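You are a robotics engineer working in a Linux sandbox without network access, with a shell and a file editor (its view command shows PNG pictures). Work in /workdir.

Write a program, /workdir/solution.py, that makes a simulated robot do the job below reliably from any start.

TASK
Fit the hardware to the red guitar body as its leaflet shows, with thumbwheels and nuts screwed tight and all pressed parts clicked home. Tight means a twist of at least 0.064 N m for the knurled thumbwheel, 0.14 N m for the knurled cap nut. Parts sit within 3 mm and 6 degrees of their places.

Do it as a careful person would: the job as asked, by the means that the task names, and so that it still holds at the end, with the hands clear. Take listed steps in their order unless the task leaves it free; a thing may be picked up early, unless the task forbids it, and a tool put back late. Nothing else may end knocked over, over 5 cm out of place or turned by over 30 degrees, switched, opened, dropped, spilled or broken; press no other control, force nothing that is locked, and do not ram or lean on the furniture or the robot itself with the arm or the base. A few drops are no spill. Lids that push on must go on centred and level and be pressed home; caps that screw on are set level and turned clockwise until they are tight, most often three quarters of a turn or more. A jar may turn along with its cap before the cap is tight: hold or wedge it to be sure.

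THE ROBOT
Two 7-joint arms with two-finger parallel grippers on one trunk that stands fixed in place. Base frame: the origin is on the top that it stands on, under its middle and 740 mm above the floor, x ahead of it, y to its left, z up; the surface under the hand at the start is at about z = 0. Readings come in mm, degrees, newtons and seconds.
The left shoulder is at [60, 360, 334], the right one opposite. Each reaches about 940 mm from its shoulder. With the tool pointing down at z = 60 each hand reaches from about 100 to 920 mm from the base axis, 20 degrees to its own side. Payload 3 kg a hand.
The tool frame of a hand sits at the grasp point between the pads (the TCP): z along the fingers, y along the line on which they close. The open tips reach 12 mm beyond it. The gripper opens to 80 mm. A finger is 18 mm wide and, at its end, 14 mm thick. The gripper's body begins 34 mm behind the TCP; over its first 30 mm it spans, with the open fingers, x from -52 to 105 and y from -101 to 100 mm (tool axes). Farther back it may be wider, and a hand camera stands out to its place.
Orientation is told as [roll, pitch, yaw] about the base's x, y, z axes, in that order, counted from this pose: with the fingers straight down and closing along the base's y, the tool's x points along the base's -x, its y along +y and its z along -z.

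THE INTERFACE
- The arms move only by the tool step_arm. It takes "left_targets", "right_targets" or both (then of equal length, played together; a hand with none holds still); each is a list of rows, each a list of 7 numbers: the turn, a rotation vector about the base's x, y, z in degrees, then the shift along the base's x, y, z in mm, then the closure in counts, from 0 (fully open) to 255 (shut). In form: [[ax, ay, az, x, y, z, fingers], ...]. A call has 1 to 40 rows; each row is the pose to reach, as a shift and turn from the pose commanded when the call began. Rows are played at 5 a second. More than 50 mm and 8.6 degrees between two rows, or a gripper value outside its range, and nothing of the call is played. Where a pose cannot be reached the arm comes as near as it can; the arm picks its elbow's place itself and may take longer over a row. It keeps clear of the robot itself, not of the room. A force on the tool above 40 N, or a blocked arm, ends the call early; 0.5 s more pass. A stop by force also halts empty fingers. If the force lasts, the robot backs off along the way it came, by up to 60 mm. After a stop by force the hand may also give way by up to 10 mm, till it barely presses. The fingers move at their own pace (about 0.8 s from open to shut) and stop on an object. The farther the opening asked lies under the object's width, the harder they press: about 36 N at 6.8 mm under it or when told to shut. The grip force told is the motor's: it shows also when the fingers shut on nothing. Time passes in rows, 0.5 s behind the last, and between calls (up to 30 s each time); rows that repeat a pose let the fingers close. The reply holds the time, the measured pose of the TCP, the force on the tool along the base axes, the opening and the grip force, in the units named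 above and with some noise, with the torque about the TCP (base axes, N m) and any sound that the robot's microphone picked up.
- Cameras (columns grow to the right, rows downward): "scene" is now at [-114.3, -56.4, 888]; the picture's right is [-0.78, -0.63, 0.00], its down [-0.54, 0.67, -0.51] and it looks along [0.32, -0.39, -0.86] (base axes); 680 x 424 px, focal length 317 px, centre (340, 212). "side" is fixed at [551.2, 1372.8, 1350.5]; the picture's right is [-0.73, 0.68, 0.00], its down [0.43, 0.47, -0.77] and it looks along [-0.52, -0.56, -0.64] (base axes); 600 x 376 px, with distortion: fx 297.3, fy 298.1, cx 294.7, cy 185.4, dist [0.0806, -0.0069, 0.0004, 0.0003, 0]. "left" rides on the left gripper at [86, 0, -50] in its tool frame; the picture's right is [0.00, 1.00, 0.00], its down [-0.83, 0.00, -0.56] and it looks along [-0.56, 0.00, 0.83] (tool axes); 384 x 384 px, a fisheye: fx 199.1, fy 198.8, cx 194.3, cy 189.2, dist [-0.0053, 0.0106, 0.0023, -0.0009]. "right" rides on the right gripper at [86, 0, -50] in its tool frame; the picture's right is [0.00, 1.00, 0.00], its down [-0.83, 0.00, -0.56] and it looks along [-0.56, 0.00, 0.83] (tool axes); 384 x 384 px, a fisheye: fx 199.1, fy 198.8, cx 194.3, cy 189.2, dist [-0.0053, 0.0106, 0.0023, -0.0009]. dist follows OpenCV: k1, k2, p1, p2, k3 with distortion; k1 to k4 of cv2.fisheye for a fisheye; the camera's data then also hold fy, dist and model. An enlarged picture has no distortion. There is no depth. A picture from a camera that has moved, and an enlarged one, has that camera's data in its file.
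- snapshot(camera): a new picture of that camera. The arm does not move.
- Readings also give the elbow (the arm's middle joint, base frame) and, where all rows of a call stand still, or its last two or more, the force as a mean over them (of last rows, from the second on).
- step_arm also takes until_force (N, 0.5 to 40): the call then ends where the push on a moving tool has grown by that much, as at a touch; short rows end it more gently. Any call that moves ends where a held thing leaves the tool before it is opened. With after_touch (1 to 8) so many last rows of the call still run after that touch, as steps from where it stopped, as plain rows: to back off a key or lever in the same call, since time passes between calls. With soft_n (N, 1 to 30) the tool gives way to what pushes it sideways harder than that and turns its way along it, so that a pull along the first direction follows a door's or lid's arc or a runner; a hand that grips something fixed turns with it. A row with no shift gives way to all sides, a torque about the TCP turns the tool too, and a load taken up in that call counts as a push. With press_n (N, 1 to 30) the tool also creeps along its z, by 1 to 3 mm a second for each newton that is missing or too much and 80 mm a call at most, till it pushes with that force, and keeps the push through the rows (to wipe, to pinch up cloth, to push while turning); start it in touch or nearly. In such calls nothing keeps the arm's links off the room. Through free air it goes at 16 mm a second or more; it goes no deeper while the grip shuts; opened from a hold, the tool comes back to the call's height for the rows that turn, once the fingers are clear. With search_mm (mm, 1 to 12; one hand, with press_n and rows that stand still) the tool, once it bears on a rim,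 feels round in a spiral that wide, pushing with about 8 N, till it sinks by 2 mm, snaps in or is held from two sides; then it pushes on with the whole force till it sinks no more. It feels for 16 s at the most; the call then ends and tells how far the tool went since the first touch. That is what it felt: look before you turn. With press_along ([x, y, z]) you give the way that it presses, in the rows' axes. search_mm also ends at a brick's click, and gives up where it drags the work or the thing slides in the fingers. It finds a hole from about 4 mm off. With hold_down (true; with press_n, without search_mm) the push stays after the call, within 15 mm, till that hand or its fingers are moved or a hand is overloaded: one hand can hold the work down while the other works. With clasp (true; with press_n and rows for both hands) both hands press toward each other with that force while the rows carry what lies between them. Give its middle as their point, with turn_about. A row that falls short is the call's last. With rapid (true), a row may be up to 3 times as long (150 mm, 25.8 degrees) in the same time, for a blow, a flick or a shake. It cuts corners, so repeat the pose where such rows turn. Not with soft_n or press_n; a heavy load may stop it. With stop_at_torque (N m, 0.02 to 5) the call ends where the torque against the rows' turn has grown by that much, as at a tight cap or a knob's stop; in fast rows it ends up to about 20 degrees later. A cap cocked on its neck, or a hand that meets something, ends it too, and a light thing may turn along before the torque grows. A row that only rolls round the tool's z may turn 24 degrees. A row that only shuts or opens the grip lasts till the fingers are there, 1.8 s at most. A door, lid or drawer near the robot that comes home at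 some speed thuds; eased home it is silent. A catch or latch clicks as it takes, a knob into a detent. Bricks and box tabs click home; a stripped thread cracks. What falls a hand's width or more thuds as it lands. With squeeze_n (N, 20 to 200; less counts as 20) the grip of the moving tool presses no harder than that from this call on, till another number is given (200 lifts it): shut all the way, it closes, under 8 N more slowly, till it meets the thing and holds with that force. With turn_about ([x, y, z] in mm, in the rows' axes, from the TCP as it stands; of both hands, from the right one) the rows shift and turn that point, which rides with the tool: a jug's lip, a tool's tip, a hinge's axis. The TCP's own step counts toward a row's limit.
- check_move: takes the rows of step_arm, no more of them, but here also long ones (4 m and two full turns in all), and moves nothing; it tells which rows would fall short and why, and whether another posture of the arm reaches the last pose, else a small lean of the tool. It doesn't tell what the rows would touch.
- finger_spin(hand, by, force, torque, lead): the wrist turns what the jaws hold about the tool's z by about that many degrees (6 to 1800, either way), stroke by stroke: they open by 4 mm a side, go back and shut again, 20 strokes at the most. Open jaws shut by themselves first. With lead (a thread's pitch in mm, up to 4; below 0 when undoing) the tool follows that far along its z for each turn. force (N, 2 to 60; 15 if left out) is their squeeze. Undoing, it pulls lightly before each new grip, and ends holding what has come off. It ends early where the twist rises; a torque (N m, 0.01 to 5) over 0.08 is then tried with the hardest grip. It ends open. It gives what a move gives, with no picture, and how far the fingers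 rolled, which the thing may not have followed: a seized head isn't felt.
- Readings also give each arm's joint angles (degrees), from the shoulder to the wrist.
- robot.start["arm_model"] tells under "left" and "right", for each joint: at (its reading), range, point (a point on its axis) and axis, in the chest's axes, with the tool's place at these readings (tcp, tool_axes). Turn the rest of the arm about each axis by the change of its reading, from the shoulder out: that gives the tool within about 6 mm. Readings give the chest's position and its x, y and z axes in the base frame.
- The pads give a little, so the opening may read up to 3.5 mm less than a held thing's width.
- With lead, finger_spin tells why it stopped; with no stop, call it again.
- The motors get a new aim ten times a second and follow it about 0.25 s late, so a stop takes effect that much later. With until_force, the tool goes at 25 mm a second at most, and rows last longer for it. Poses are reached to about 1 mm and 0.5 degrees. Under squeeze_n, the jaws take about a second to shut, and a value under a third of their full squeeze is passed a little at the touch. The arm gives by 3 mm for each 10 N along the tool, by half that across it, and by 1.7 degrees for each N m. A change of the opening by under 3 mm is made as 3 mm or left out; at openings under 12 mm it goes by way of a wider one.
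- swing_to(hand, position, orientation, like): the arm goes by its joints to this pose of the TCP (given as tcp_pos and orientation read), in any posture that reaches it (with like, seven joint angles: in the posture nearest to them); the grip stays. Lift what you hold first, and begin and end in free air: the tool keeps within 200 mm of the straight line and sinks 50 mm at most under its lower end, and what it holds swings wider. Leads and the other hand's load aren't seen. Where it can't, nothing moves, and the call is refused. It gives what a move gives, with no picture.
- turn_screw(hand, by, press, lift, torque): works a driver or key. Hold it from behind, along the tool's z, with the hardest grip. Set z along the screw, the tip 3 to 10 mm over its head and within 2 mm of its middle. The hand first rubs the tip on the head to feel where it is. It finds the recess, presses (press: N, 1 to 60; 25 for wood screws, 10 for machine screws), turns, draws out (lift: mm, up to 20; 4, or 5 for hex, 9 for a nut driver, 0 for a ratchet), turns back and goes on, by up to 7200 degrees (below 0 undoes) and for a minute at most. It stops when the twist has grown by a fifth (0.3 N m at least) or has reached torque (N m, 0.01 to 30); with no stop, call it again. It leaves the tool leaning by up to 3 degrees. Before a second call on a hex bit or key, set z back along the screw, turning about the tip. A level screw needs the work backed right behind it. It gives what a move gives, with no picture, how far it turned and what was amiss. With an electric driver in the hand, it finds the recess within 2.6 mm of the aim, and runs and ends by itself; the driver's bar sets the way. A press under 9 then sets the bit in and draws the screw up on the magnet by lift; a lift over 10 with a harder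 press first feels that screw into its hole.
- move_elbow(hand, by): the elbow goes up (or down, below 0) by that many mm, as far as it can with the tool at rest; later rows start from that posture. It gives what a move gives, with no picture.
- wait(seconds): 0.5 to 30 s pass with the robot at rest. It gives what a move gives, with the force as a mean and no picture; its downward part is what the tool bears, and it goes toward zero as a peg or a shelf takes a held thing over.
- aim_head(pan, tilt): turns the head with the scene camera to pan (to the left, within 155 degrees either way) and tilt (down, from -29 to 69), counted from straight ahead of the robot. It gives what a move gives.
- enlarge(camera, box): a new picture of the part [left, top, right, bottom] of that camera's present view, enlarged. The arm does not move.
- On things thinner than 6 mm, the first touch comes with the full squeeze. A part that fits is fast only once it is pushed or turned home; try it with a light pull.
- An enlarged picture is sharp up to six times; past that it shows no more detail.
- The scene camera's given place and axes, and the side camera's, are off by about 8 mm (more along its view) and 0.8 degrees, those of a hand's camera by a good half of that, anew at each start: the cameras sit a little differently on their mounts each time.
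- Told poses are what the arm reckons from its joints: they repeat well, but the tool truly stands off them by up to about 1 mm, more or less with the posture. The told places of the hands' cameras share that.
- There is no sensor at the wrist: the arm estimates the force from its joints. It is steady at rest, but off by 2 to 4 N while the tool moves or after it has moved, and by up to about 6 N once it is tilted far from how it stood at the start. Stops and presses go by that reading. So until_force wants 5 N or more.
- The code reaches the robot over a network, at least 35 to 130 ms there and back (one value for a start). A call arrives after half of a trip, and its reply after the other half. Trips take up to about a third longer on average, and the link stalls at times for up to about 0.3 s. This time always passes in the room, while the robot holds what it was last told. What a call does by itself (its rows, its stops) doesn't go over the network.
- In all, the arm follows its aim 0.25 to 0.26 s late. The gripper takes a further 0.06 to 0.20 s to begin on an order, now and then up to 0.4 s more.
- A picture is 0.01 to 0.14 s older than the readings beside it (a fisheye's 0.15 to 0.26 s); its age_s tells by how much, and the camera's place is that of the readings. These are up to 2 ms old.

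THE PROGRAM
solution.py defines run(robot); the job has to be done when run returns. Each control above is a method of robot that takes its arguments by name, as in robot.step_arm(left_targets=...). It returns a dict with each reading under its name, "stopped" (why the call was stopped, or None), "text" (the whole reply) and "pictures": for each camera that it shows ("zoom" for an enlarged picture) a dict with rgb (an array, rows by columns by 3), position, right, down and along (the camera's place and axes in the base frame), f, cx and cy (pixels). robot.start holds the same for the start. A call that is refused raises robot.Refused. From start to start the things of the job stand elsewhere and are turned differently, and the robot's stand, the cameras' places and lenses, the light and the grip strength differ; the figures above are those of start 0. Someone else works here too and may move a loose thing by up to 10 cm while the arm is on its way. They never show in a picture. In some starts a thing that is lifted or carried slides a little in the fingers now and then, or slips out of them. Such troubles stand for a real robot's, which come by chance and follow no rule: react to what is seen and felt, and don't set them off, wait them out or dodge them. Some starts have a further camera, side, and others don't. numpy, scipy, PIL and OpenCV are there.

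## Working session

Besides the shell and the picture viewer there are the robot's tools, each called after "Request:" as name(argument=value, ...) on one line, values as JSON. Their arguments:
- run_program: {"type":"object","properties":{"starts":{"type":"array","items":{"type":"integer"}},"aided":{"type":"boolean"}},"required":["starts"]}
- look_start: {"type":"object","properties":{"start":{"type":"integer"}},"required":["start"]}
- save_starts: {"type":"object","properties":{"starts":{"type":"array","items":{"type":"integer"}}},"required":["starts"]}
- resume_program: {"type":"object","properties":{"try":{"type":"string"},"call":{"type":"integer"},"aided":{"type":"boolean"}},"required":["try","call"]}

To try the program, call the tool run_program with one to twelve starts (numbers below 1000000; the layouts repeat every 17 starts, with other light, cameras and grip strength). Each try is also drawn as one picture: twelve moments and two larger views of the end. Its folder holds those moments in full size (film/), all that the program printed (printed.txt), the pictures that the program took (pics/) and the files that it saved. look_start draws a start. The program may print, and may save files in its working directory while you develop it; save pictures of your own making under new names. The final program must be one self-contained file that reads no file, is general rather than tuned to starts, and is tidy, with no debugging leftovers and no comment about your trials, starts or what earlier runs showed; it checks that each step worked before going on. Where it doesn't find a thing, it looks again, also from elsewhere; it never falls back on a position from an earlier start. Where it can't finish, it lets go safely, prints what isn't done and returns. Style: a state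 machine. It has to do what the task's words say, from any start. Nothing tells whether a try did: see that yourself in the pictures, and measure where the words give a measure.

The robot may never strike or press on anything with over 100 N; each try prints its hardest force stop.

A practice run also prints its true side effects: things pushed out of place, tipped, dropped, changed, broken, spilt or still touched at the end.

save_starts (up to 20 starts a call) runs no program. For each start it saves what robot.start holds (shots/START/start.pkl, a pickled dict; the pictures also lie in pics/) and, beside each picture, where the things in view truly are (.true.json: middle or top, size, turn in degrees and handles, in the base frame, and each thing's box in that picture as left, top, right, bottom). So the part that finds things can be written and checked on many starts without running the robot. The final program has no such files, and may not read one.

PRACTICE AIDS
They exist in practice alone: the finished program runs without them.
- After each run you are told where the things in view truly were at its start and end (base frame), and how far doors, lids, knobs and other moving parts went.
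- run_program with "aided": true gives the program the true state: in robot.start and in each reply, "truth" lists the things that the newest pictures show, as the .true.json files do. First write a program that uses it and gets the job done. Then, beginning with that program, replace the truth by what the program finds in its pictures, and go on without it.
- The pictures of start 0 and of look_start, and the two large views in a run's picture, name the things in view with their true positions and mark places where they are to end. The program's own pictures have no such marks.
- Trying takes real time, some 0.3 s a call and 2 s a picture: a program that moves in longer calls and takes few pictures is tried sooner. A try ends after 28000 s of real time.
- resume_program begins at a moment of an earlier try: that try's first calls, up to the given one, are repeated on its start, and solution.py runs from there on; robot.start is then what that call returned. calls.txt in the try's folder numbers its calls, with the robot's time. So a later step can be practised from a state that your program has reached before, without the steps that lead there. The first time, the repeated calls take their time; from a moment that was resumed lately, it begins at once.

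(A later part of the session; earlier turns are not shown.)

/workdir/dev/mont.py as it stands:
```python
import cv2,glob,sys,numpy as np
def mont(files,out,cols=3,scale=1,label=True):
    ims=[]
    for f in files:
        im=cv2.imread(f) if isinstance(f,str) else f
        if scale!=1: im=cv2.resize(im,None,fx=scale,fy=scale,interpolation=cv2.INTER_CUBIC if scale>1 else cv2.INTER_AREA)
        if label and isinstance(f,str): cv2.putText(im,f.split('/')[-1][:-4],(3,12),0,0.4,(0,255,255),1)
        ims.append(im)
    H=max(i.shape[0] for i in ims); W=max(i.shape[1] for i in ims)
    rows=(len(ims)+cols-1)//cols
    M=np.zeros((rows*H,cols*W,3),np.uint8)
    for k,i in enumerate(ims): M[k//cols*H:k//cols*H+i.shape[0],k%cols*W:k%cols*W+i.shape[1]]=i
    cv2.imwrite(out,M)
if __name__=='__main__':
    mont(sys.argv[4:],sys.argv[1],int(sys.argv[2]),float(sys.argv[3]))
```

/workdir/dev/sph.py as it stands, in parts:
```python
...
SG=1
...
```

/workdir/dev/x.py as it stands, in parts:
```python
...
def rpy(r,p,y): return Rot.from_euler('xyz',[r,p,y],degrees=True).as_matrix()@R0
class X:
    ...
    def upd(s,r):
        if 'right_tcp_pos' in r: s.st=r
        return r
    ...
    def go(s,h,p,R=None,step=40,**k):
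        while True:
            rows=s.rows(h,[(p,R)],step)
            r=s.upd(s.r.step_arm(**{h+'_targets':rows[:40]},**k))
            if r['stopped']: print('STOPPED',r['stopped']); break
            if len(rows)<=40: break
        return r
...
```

View /workdir/pics/a.png

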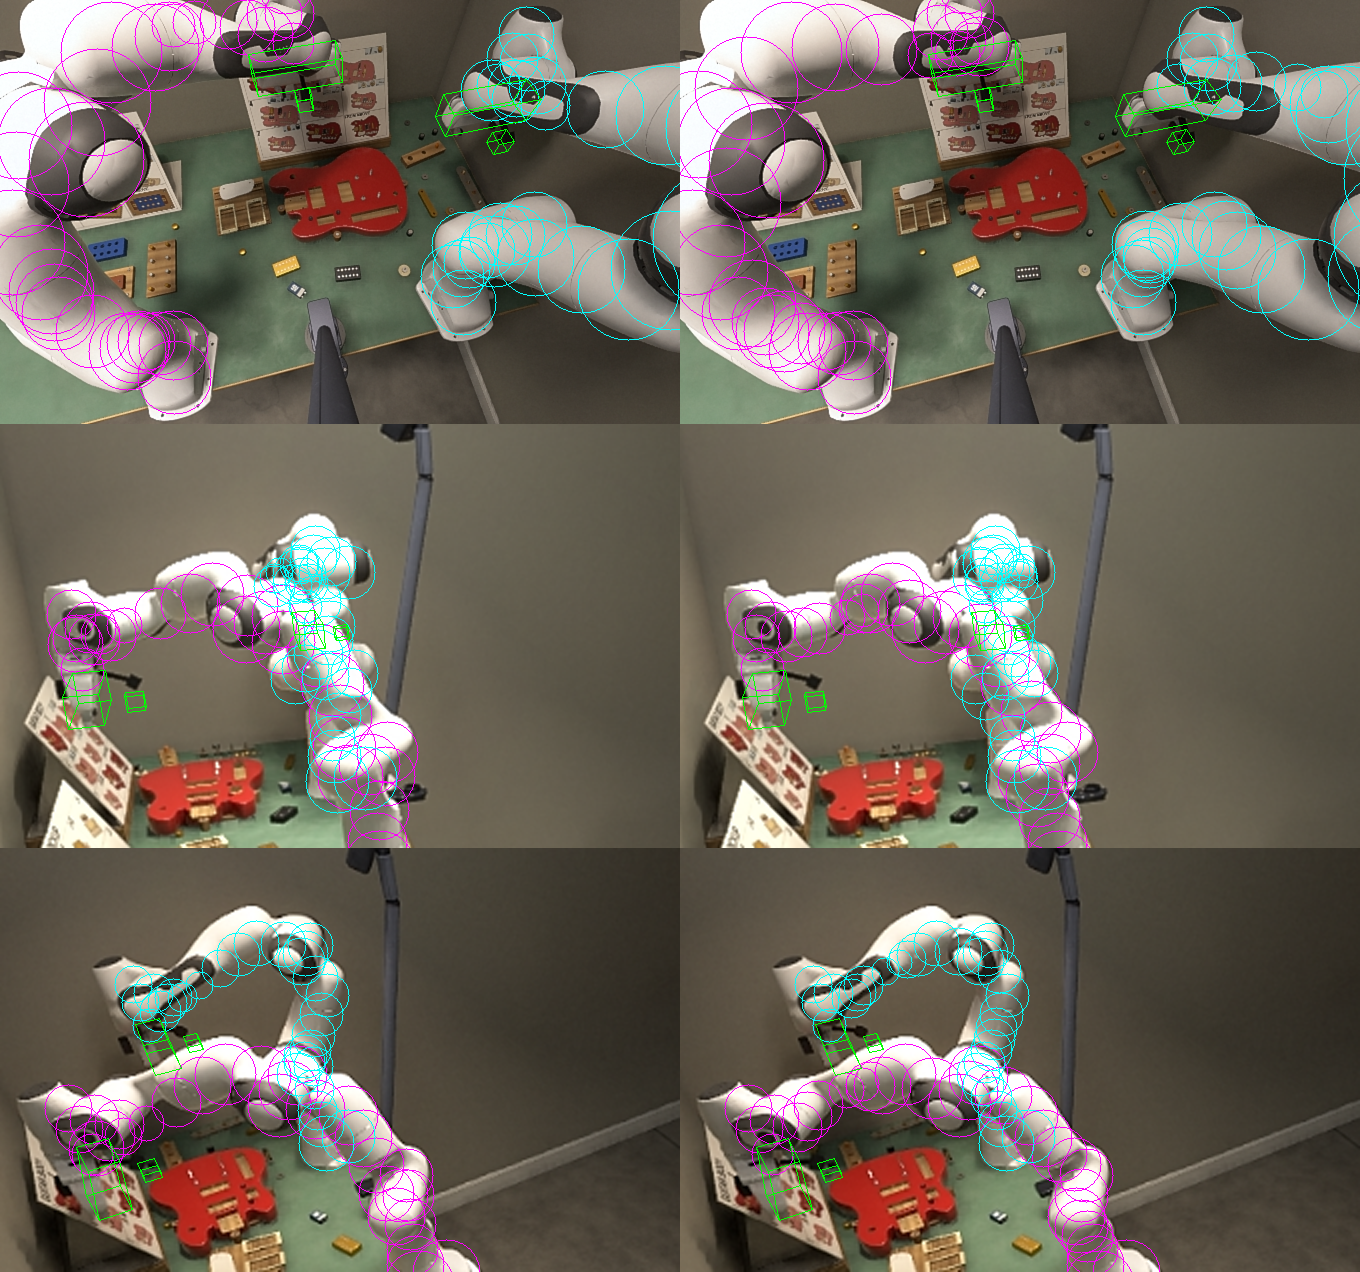

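```bash
cd /workdir
cat > solution.py <<'E'
import sys,os,time,pickle
sys.path.insert(0,'/workdir/dev')
from x import *
def run(robot):
    x=X(robot)
    x.go('left',[435,400,354])
    x.upd(robot.swing_to(hand='right',position=[480,-470,250],orientation=[0,0,0],like=[0,0,-15,140,0,40,-15]))
    r=x.go('right',[480,-560,250],step=4,until_force=6); print(r['text'])
    x.go('right',[480,-440,250])
    x.go('right',[620,-440,250],rpy(0,0,-90))
    r=x.go('right',[720,-440,250],step=4,until_force=6); print(r['text'])
    x.go('right',[480,-440,250],rpy(0,0,0))
    x.go('right',[430,-180,100],rpy(0,0,0))
    x.go('right',[430,-110,80],rpy(0,0,0))
    r=x.go('right',[430,-110,50],step=1,until_force=6); print(r['text'])
    print(robot.wait(seconds=1)['text'])
    x.go('right',[430,-110,150],rpy(0,0,0))
    x.go('right',[260,100,150],rpy(0,0,0))
    x.go('right',[260,140,30],rpy(0,0,0))
    r=x.go('right',[260,140,5],step=1,until_force=6); print(r['text'])
    print(robot.wait(seconds=1)['text'])
    x.go('right',[260,140,150],rpy(0,0,0))
E
```

```text
(no output)
```

Request:
run_program(starts=[2])

```text
start 2: the program ran to its end; ended at 36 s after 17 calls; force stops 1, the hardest at 40 N; side effects: none; picture: runs/011_start2/film.png
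truly, at the start (base frame, mm): gold pickup middle [203.0, 67.0, 10.0], turned 9.0 degrees; black pickup middle [144.0, -94.0, 10.0], turned 173.0 degrees; preamp battery middle [132.0, 50.0, 9.0], turned -137.0 degrees; guitar bridge middle [115.0, -474.0, 8.0], turned 150.0 degrees; gold tailpiece middle [304.0, -390.0, 7.0], turned 97.0 degrees; cream pickup ring middle [387.0, 212.0, 18.0], turned -88.0 degrees; cream pickup ring middle [389.0, 128.0, 18.0], turned -88.0 degrees; white pickguard middle [484.0, 175.0, 16.0], turned -88.0 degrees; four-pot control panel middle [321.0, -540.0, 15.0], turned -178.0 degrees; black control knob middle [221.0, -304.0, 9.0], turned 152.0 degrees; black control knob middle [565.0, -516.0, 9.0], turned -4.0 degrees; black control knob middle [505.0, -306.0, 9.0], turned 44.0 degrees; black control knob middle [556.0, -463.0, 9.0], turned 38.0 degrees; toggle switch middle [115.0, -248.0, 19.0], turned -108.0 degrees; orange switch cap middle [492.0, -489.0, 31.0], turned -77.0 degrees; gold output jack middle [256.0, -444.0, 13.0], turned -15.0 degrees
truly, at the end (base frame, mm): gold pickup middle [203.0, 67.0, 10.0], turned 9.0 degrees; black pickup middle [144.0, -94.0, 10.0], turned 173.0 degrees; preamp battery middle [132.0, 50.0, 9.0], turned -137.0 degrees; guitar bridge middle [115.0, -474.0, 8.0], turned 150.0 degrees; gold tailpiece middle [304.0, -390.0, 7.0], turned 97.0 degrees; cream pickup ring middle [387.0, 212.0, 18.0], turned -88.0 degrees; cream pickup ring middle [389.0, 128.0, 18.0], turned -88.0 degrees; white pickguard middle [484.0, 175.0, 16.0], turned -88.0 degrees; four-pot control panel middle [321.0, -540.0, 15.0], turned -178.0 degrees; black control knob middle [221.0, -304.0, 9.0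], turned 152.0 degrees; black control knob middle [565.0, -516.0, 9.0], turned -4.0 degrees; black control knob middle [556.0, -463.0, 9.0], turned 38.0 degrees; toggle switch middle [115.0, -248.0, 19.0], turned -108.0 degrees; orange switch cap middle [492.0, -489.0, 31.0], turned -77.0 degrees; gold output jack middle [256.0, -444.0, 13.0], turned -15.0 degrees; knurled thumbwheel middle [399.0, -418.0, 4.0], turned 13.0 degrees
t_elbow: [-37.2, 413.0, 641.0]
right_tcp_pos: [430.7, -109.5, 67.8]
right_orientation: [0.2, 0.1, 0.0]
right_ft_force: [-0.1, 1.2, 1.6]
right_mean force: [-0.12, 1.09, 1.61]
right_wrist_torque: [0.03, -0.14, -0.1]
right_finger_gap: 79.9
right_grip_force: 0.0
right_joint angles: [16.8, 16.3, 14.8, 146.6, -12.7, 17.9, 43.1]
right_elbow: [211.9, -292.0, 614.7]
chest position: [-0.2, -0.0, 333.9]
chest axes: [[1.0, 0.0, 0.0], [0.0, 1.0, 0.0], [0.0, 0.0, 1.0]]
head pan, tilt: [-13.7, 63.2]
stops so far: 1, the hardest at 40 N
STOPPED stopped in row 9 (right hand): the force on the tool changed by as much as was asked; the commanded pose now lies on the row's line, as far along as the tool got
clock: 32.9
left_tcp_pos: [434.9, 400.1, 353.9]
left_orientation: [0.0, 0.0, 0.0]
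left_ft_force: [1.9, 0.8, -1.7]
left_wrist_torque: [0.01, 0.13, -0.12]
left_finger_gap: 79.9
left_grip_force: 0.0
left_joint angles: [14.7, -33.2, -18.6, 145.9, -11.0, 66.3, 3.5]
left_elbow: [-37.0, 413.1, 641.0]
right_tcp_pos: [259.9, 140.3, 25.3]
right_orientation: [0.2, -0.1, -0.1]
right_ft_force: [0.0, 0.1, 0.8]
right_wrist_torque: [0.22, -0.11, 0.0]
right_finger_gap: 79.9
right_grip_force: 0.2
right_joint angles: [45.5, 33.8, 19.7, 126.3, -27.8, 23.8, 87.9]
right_elbow: [209.0, -169.2, 553.0]
right joints allow a turn about the tool's z of: [90.0, -320.0]
chest position: [-0.2, -0.0, 333.9]
chest axes: [[1.0, 0.0, 0.0], [0.0, 1.0, 0.0], [0.0, 0.0, 1.0]]
head pan, tilt: [-13.7, 63.2]
stops so far: 1, the hardest at 40 N
stopped in row 9 (right hand): the force on the tool changed by as much as was asked; the commanded pose now lies on the row's line, as far along as the tool got
clock: 34.5
left_tcp_pos: [434.9, 400.1, 353.9]
left_orientation: [0.0, 0.0, 0.0]
left_ft_force: [1.9, 0.8, -1.7]
left_mean force: [1.93, 0.85, -1.69]
left_wrist_torque: [0.01, 0.13, -0.14]
left_finger_gap: 79.9
left_grip_force: 0.0
left_joint angles: [14.7, -33.2, -18.6, 145.9, -11.0, 66.3, 3.5]
left_elbow: [-37.0, 413.1, 641.0]
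right_tcp_pos: [259.4, 139.5, 25.4]
right_orientation: [0.2, -0.1, -0.1]
right_ft_force: [0.3, 0.4, 0.5]
right_mean force: [0.22, 0.28, 0.6]
right_wrist_torque: [0.12, 0.02, 0.03]
right_finger_gap: 79.9
right_grip_force: 0.1
right_joint angles: [45.5, 33.7, 19.7, 126.5, -27.8, 23.7, 87.9]
right_elbow: [208.0, -168.9, 553.9]
chest position: [-0.2, -0.0, 333.9]
chest axes: [[1.0, 0.0, 0.0], [0.0, 1.0, 0.0], [0.0, 0.0, 1.0]]
head pan, tilt: [-13.7, 63.2]
stops so far: 1, the hardest at 40 N
```

```bash
cd /workdir; grep -E "STOPPED|right_tcp|right_ft|leant|right_joint|right_orient|touch" runs/011_start2/printed.txt | cut -c1-220; cat runs/011_start2/calls.txt
```

```text
STOPPED stopped in row 9 (right hand): the force on the tool changed by as much as was asked; the commanded pose now lies on the row's line, as far along as the tool got
right_tcp_pos: [480.2, -499.6, 250.1]
right_orientation: [-0.1, -0.1, 0.1]
right_ft_force: [-1.0, 1.4, 1.4]
right_joint angles: [-9.9, -11.5, -8.5, 144.7, -2.4, 46.6, -16.7]
STOPPED stopped in row 9 (right hand): the force on the tool passed its limit at 40 N (the readings are from after the stop); the commanded pose is now the measured one
right_tcp_pos: [645.7, -440.3, 249.4]
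right_orientation: [0.0, 0.1, -90.0]
right_ft_force: [-0.4, 1.4, 0.1]
right_joint angles: [-7.2, 12.4, -0.6, 115.1, 0.3, 52.5, 81.9]
STOPPED stopped in row 16 (right hand): the force on the tool changed by as much as was asked; the commanded pose now lies on the row's line, as far along as the tool got
right_tcp_pos: [430.7, -109.5, 67.8]
right_orientation: [0.3, 0.1, 0.0]
right_ft_force: [-0.1, 0.8, 1.8]
right_joint angles: [16.8, 16.3, 14.8, 146.6, -12.6, 17.9, 43.0]
right_tcp_pos: [430.7, -109.5, 67.8]
right_orientation: [0.2, 0.1, 0.0]
right_ft_force: [-0.1, 1.2, 1.6]
right_joint angles: [16.8, 16.3, 14.8, 146.6, -12.7, 17.9, 43.1]
STOPPED stopped in row 9 (right hand): the force on the tool changed by as much as was asked; the commanded pose now lies on the row's line, as far along as the tool got
right_tcp_pos: [259.9, 140.3, 25.3]
right_orientation: [0.2, -0.1, -0.1]
right_ft_force: [0.0, 0.1, 0.8]
right_joint angles: [45.5, 33.8, 19.7, 126.3, -27.8, 23.8, 87.9]
right_tcp_pos: [259.4, 139.5, 25.4]
right_orientation: [0.2, -0.1, -0.1]
right_ft_force: [0.3, 0.4, 0.5]
right_joint angles: [45.5, 33.7, 19.7, 126.5, -27.8, 23.7, 87.9]
1 3.2 s step_arm
2 5.0 s swing_to
3 7.5 s step_arm
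4 8.5 s step_arm
5 11.6 s step_arm
6 13.8 s step_arm
7 17.1 s step_arm
8 19.3 s step_arm
9 20.3 s step_arm
10 24.1 s step_arm
11 25.7 s wait
12 26.9 s step_arm
13 29.1 s step_arm
14 30.5 s step_arm
15 32.9 s step_arm
16 34.5 s wait
17 35.9 s step_arm
```

```bash
cd /workdir; python3 dev/mont.py pics/a.png 2 1 $(ls runs/011_start2/film/*.png | sed -n '9,12p'); cat > solution.py <<'E'
import sys,os,time,pickle
sys.path.insert(0,'/workdir/dev')
from x import *
def run(robot):
    x=X(robot)
    def show(t,r): print(t,r['clock'],r['right_tcp_pos'],r['right_ft_force'],r.get('right_mean force'),r['right_finger_gap'],(r['stopped'] or '')[:60])
    x.go('left',[435,400,354])
    x.upd(robot.swing_to(hand='right',position=[300,-20,200],orientation=[0,0,0],like=[45,0,0,140,0,40,45]))
    for F in (5,6,8):
      for step in (1,3):
        x.go('right',[300,-20,200]); show('air %g %g'%(F,step),x.go('right',[300,-20,165],step=step,until_force=F))
    x.grip['right']=255
    x.go('right',[260,140,200])
    for F,step in ((6,1),(8,1),(8,3),(12,2)):
        x.go('right',[260,140,30]); show('table %g %g'%(F,step),x.go('right',[260,140,0],step=step,until_force=F))
        show('  rest',x.upd(robot.wait(seconds=.5)))
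    x.go('right',[260,140,20])
    for F in (5,10,20):
        show('press',x.upd(robot.step_arm(right_targets=[[0,0,0,0,0,0,255]]*10,press_n=F)))
    x.go('right',[260,140,120]); x.go('right',[450,-110,120]); x.go('right',[450,-110,65])
    for F in (5,10,20):
        r=x.upd(robot.step_arm(right_targets=[[0,0,0,0,0,0,255]]*10,press_n=F)); show('press',r)
    print(r['text'])
    x.go('right',[450,-110,120])
E
```

```text
(no output)
```

View /workdir/pics/a.png

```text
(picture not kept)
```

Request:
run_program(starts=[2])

```text
start 2: the program ran to its end; ended at 88 s after 38 calls; force stops 3, the hardest at 40 N; side effects: none; picture: runs/012_start2/film.png
truly, at the start (base frame, mm): gold pickup middle [203.0, 67.0, 10.0], turned 9.0 degrees; black pickup middle [144.0, -94.0, 10.0], turned 173.0 degrees; preamp battery middle [132.0, 50.0, 9.0], turned -137.0 degrees; guitar bridge middle [115.0, -474.0, 8.0], turned 150.0 degrees; gold tailpiece middle [304.0, -390.0, 7.0], turned 97.0 degrees; cream pickup ring middle [387.0, 212.0, 18.0], turned -88.0 degrees; cream pickup ring middle [389.0, 128.0, 18.0], turned -88.0 degrees; white pickguard middle [484.0, 175.0, 16.0], turned -88.0 degrees; four-pot control panel middle [321.0, -540.0, 15.0], turned -178.0 degrees; black control knob middle [221.0, -304.0, 9.0], turned 152.0 degrees; black control knob middle [565.0, -516.0, 9.0], turned -4.0 degrees; black control knob middle [505.0, -306.0, 9.0], turned 44.0 degrees; black control knob middle [556.0, -463.0, 9.0], turned 38.0 degrees; toggle switch middle [115.0, -248.0, 19.0], turned -108.0 degrees; orange switch cap middle [492.0, -489.0, 31.0], turned -77.0 degrees; gold output jack middle [256.0, -444.0, 13.0],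 turned -15.0 degrees
truly, at the end (base frame, mm): gold pickup middle [203.0, 67.0, 10.0], turned 9.0 degrees; black pickup middle [144.0, -94.0, 10.0], turned 173.0 degrees; preamp battery middle [132.0, 50.0, 9.0], turned -137.0 degrees; guitar bridge middle [115.0, -474.0, 8.0], turned 150.0 degrees; gold tailpiece middle [304.0, -390.0, 7.0], turned 97.0 degrees; cream pickup ring middle [387.0, 212.0, 18.0], turned -88.0 degrees; cream pickup ring middle [389.0, 128.0, 18.0], turned -88.0 degrees; white pickguard middle [484.0, 175.0, 16.0], turned -88.0 degrees; four-pot control panel middle [321.0, -540.0, 15.0], turned -178.0 degrees; black control knob middle [221.0, -304.0, 9.0], turned 152.0 degrees; black control knob middle [565.0, -516.0, 9.0], turned -4.0 degrees; black control knob middle [556.0, -463.0, 9.0], turned 38.0 degrees; toggle switch middle [115.0, -248.0, 19.0], turned -108.0 degrees; orange switch cap middle [492.0, -489.0, 31.0], turned -77.0 degrees; gold output jack middle [256.0, -444.0, 13.0], turned -15.0 degrees; knurled thumbwheel middle [399.0, -418.0, 4.0], turned 13.0 degrees
commanded pose now lies on the row's line, as far along as the tool got
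table 8 1 58.2 [259.8, 140.0, 12.6] [-0.3, 0.6, 1.1] None 0.0 stopped in row 21 (right hand): the force on the tool change
  rest 59.3 [259.9, 140.1, 12.6] [-0.1, 1.1, 0.7] [-0.17, 0.91, 0.81] 0.0 
STOPPED stopped in row 8 (right hand): the force on the tool passed its limit at 40 N (the readings are from after the stop); the commanded pose is now the measured one
table 8 3 62.2 [259.6, 139.9, 12.7] [-0.7, -0.3, -0.1] None 0.0 stopped in row 8 (right hand): the force on the tool passed 
  rest 63.3 [259.7, 140.0, 12.9] [-0.7, -0.2, -0.1] [-0.64, -0.23, -0.03] 0.0 
STOPPED stopped in row 13 (right hand): the force on the tool changed by as much as was asked; the commanded pose now lies on the row's line, as far along as the tool got
table 12 2 67.3 [259.7, 140.5, 12.6] [-0.3, 1.7, 2.7] None 0.0 stopped in row 13 (right hand): the force on the tool change
  rest 68.5 [259.7, 140.4, 12.6] [-0.2, 1.6, 2.2] [-0.25, 1.65, 2.27] 0.0 
press 71.9 [259.9, 139.9, 12.8] [-0.6, 0.6, 2.3] [-0.74, 0.76, 2.14] 0.0 
press 72.9 [259.8, 139.6, 12.7] [-0.8, 0.8, 2.8] [-1.24, -0.73, 6.71] 0.0 stopped in row 2 (right hand): the force on the tool passed 
press 75.5 [260.0, 140.0, 12.6] [-3.1, -7.0, 20.6] [-2.99, -6.58, 19.3] 0.0 
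press 81.4 [449.0, -109.7, 62.4] [0.1, 1.4, 0.1] [-0.97, 0.9, 2.21] 0.0 stopped in row 3 (right hand): the force on the tool passed 
press 84.0 [449.1, -109.7, 62.4] [-3.1, -1.0, 10.9] [-2.84, -0.9, 10.02] 0.0 
press 86.6 [449.2, -109.7, 62.3] [-5.7, -2.8, 18.8] [-5.83, -2.89, 19.26] 0.0 
clock: 86.6
left_tcp_pos: [435.3, 399.5, 354.4]
left_orientation: [0.0, 0.0, 0.0]
left_ft_force: [1.2, -0.6, -1.9]
left_mean force: [1.21, -0.62, -1.86]
left_wrist_torque: [0.16, 0.11, -0.06]
left_finger_gap: 79.9
left_grip_force: 0.0
left_joint angles: [14.8, -33.1, -18.6, 145.8, -10.9, 66.3, 3.5]
left_elbow: [-36.8, 412.8, 641.1]
right_tcp_pos: [449.2, -109.7, 62.3]
right_orientation: [0.0, -0.1, -0.2]
right_ft_force: [-5.7, -2.8, 18.8]
right_mean force: [-5.83, -2.89, 19.26]
right_wrist_torque: [-0.1, 0.13, -0.1]
right_finger_gap: 0.0
right_grip_force: 0.1
right_joint angles: [29.1, 18.2, 3.1, 143.7, -3.1, 18.1, 35.2]
right_elbow: [212.0, -269.9, 608.1]
right joints allow a turn about the tool's z of: [130.0, -290.0]
chest position: [-0.3, -0.0, 333.9]
chest axes: [[1.0, 0.0, 0.0003], [0.0, 1.0, -0.0001], [-0.0003, 0.0001, 1.0]]
head pan, tilt: [-13.7, 63.2]
stops so far: 3, the hardest at 40 N
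```

```bash
cd /workdir; grep -v STOPPED $(ls -d runs/* | tail -1)/printed.txt | cut -c1-200
```

```text
air 5 1 14.8 [300.7, -20.0, 165.3] [-0.7, 2.1, 0.3] None 79.9 
air 5 3 18.7 [300.7, -19.6, 164.9] [-0.8, 0.9, 1.1] None 79.9 
air 6 1 27.4 [300.0, -19.5, 165.4] [0.6, 0.7, 0.9] None 79.9 
air 6 3 31.2 [300.3, -19.8, 165.3] [-0.7, 0.3, 0.4] None 79.9 
air 8 1 39.7 [300.0, -19.3, 164.9] [-1.2, 1.7, 0.3] None 79.9 
air 8 3 43.5 [300.0, -19.9, 164.4] [-1.4, -0.1, 1.5] None 79.9 
table 6 1 51.4 [260.2, 140.3, 12.6] [0.1, 1.0, 2.0] None 0.0 stopped in row 20 (right hand): the force on the tool change
  rest 52.5 [260.3, 140.4, 12.6] [0.3, 1.4, 1.7] [0.24, 1.23, 1.7] 0.0 
table 8 1 58.2 [259.8, 140.0, 12.6] [-0.3, 0.6, 1.1] None 0.0 stopped in row 21 (right hand): the force on the tool change
  rest 59.3 [259.9, 140.1, 12.6] [-0.1, 1.1, 0.7] [-0.17, 0.91, 0.81] 0.0 
table 8 3 62.2 [259.6, 139.9, 12.7] [-0.7, -0.3, -0.1] None 0.0 stopped in row 8 (right hand): the force on the tool passed 
  rest 63.3 [259.7, 140.0, 12.9] [-0.7, -0.2, -0.1] [-0.64, -0.23, -0.03] 0.0 
table 12 2 67.3 [259.7, 140.5, 12.6] [-0.3, 1.7, 2.7] None 0.0 stopped in row 13 (right hand): the force on the tool change
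  rest 68.5 [259.7, 140.4, 12.6] [-0.2, 1.6, 2.2] [-0.25, 1.65, 2.27] 0.0 
press 71.9 [259.9, 139.9, 12.8] [-0.6, 0.6, 2.3] [-0.74, 0.76, 2.14] 0.0 
press 72.9 [259.8, 139.6, 12.7] [-0.8, 0.8, 2.8] [-1.24, -0.73, 6.71] 0.0 stopped in row 2 (right hand): the force on the tool passed 
press 75.5 [260.0, 140.0, 12.6] [-3.1, -7.0, 20.6] [-2.99, -6.58, 19.3] 0.0 
press 81.4 [449.0, -109.7, 62.4] [0.1, 1.4, 0.1] [-0.97, 0.9, 2.21] 0.0 stopped in row 3 (right hand): the force on the tool passed 
press 84.0 [449.1, -109.7, 62.4] [-3.1, -1.0, 10.9] [-2.84, -0.9, 10.02] 0.0 
press 86.6 [449.2, -109.7, 62.3] [-5.7, -2.8, 18.8] [-5.83, -2.89, 19.26] 0.0 
clock: 86.6
left_tcp_pos: [435.3, 399.5, 354.4]
left_orientation: [0.0, 0.0, 0.0]
left_ft_force: [1.2, -0.6, -1.9]
left_mean force: [1.21, -0.62, -1.86]
left_wrist_torque: [0.16, 0.11, -0.06]
left_finger_gap: 79.9
left_grip_force: 0.0
left_joint angles: [14.8, -33.1, -18.6, 145.8, -10.9, 66.3, 3.5]
left_elbow: [-36.8, 412.8, 641.1]
right_tcp_pos: [449.2, -109.7, 62.3]
right_orientation: [0.0, -0.1, -0.2]
right_ft_force: [-5.7, -2.8, 18.8]
right_mean force: [-5.83, -2.89, 19.26]
right_wrist_torque: [-0.1, 0.13, -0.1]
right_finger_gap: 0.0
right_grip_force: 0.1
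right_joint angles: [29.1, 18.2, 3.1, 143.7, -3.1, 18.1, 35.2]
right_elbow: [212.0, -269.9, 608.1]
right joints allow a turn about the tool's z of: [130.0, -290.0]
chest position: [-0.3, -0.0, 333.9]
chest axes: [[1.0, 0.0, 0.0003], [0.0, 1.0, -0.0001], [-0.0003, 0.0001, 1.0]]
head pan, tilt: [-13.7, 63.2]
stops so far: 3, the hardest at 40 N
```

```bash
cd /workdir; ls -la . dev runs shots
```

```text
.:
total 36
drwxr-xr-x  7 agent agent 4096 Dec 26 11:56 .
drwxr-xr-x 22 root  root  4096 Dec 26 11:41 ..
drwxr-xr-x  3 agent agent 4096 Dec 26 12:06 dev
drwxr-xr-x  2 agent agent 4096 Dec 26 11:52 pics
drwxr-xr-x 12 agent agent 4096 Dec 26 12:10 runs
drwxr-xr-x 25 agent agent 4096 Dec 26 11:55 shots
-rw-r--r--  1 agent agent 1245 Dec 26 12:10 solution.py
drwxr-xr-x  3 agent agent 4096 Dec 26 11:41 start0

dev:
total 56
drwxr-xr-x 3 agent agent 4096 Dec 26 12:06 .
drwxr-xr-x 7 agent agent 4096 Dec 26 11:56 ..
drwxr-xr-x 2 agent agent 4096 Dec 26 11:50 __pycache__
-rw-r--r-- 1 agent agent 2252 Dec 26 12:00 ef.py
-rw-r--r-- 1 agent agent  360 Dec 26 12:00 g.npy
-rw-r--r-- 1 agent agent 1690 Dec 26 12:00 gfit.py
-rw-r--r-- 1 agent agent 1773 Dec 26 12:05 gfit2.py
-rw-r--r-- 1 agent agent  726 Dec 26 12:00 grid.py
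-rw-r--r-- 1 agent agent 1800 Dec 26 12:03 kin.py
-rw-r--r-- 1 agent agent  772 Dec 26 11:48 mont.py
-rw-r--r-- 1 agent agent  975 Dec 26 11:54 ortho0.py
-rw-r--r-- 1 agent agent 2166 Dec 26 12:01 pins.py
-rw-r--r-- 1 agent agent 2146 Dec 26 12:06 sph.py
-rw-r--r-- 1 agent agent 2143 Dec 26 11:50 x.py

runs:
total 48
drwxr-xr-x 12 agent agent 4096 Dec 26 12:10 .
drwxr-xr-x  7 agent agent 4096 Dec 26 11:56 ..
drwxr-xr-x  3 agent agent 4096 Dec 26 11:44 002_start1
drwxr-xr-x  4 agent agent 4096 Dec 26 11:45 003_start0
drwxr-xr-x  4 agent agent 4096 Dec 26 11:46 004_start2
drwxr-xr-x  4 agent agent 4096 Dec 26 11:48 005_start2
drwxr-xr-x  4 agent agent 4096 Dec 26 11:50 006_start2
drwxr-xr-x  4 agent agent 4096 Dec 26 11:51 007_start2
drwxr-xr-x  4 agent agent 4096 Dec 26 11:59 009_start2
drwxr-xr-x  4 agent agent 4096 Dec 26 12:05 010_start2
drwxr-xr-x  4 agent agent 4096 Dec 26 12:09 011_start2
drwxr-xr-x  4 agent agent 4096 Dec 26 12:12 012_start2

shots:
total 100
drwxr-xr-x 25 agent agent 4096 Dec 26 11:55 .
drwxr-xr-x  7 agent agent 4096 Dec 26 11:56 ..
drwxr-xr-x  3 agent agent 4096 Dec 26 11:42 0
drwxr-xr-x  3 agent agent 4096 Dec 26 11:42 1
drwxr-xr-x  3 agent agent 4096 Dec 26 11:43 10
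drwxr-xr-x  3 agent agent 4096 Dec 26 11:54 1003
drwxr-xr-x  3 agent agent 4096 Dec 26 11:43 11
drwxr-xr-x  3 agent agent 4096 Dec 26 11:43 12
drwxr-xr-x  3 agent agent 4096 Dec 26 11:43 13
drwxr-xr-x  3 agent agent 4096 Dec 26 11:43 14
drwxr-xr-x  3 agent agent 4096 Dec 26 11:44 15
drwxr-xr-x  3 agent agent 4096 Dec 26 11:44 16
drwxr-xr-x  3 agent agent 4096 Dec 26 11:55 17
drwxr-xr-x  3 agent agent 4096 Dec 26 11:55 19
drwxr-xr-x  3 agent agent 4096 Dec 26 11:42 2
drwxr-xr-x  3 agent agent 4096 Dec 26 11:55 20
drwxr-xr-x  3 agent agent 4096 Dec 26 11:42 3
drwxr-xr-x  3 agent agent 4096 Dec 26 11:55 34
drwxr-xr-x  3 agent agent 4096 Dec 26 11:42 4
drwxr-xr-x  3 agent agent 4096 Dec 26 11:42 5
drwxr-xr-x  3 agent agent 4096 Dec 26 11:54 500015
drwxr-xr-x  3 agent agent 4096 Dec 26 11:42 6
drwxr-xr-x  3 agent agent 4096 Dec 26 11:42 7
drwxr-xr-x  3 agent agent 4096 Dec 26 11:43 8
drwxr-xr-x  3 agent agent 4096 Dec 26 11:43 9
```

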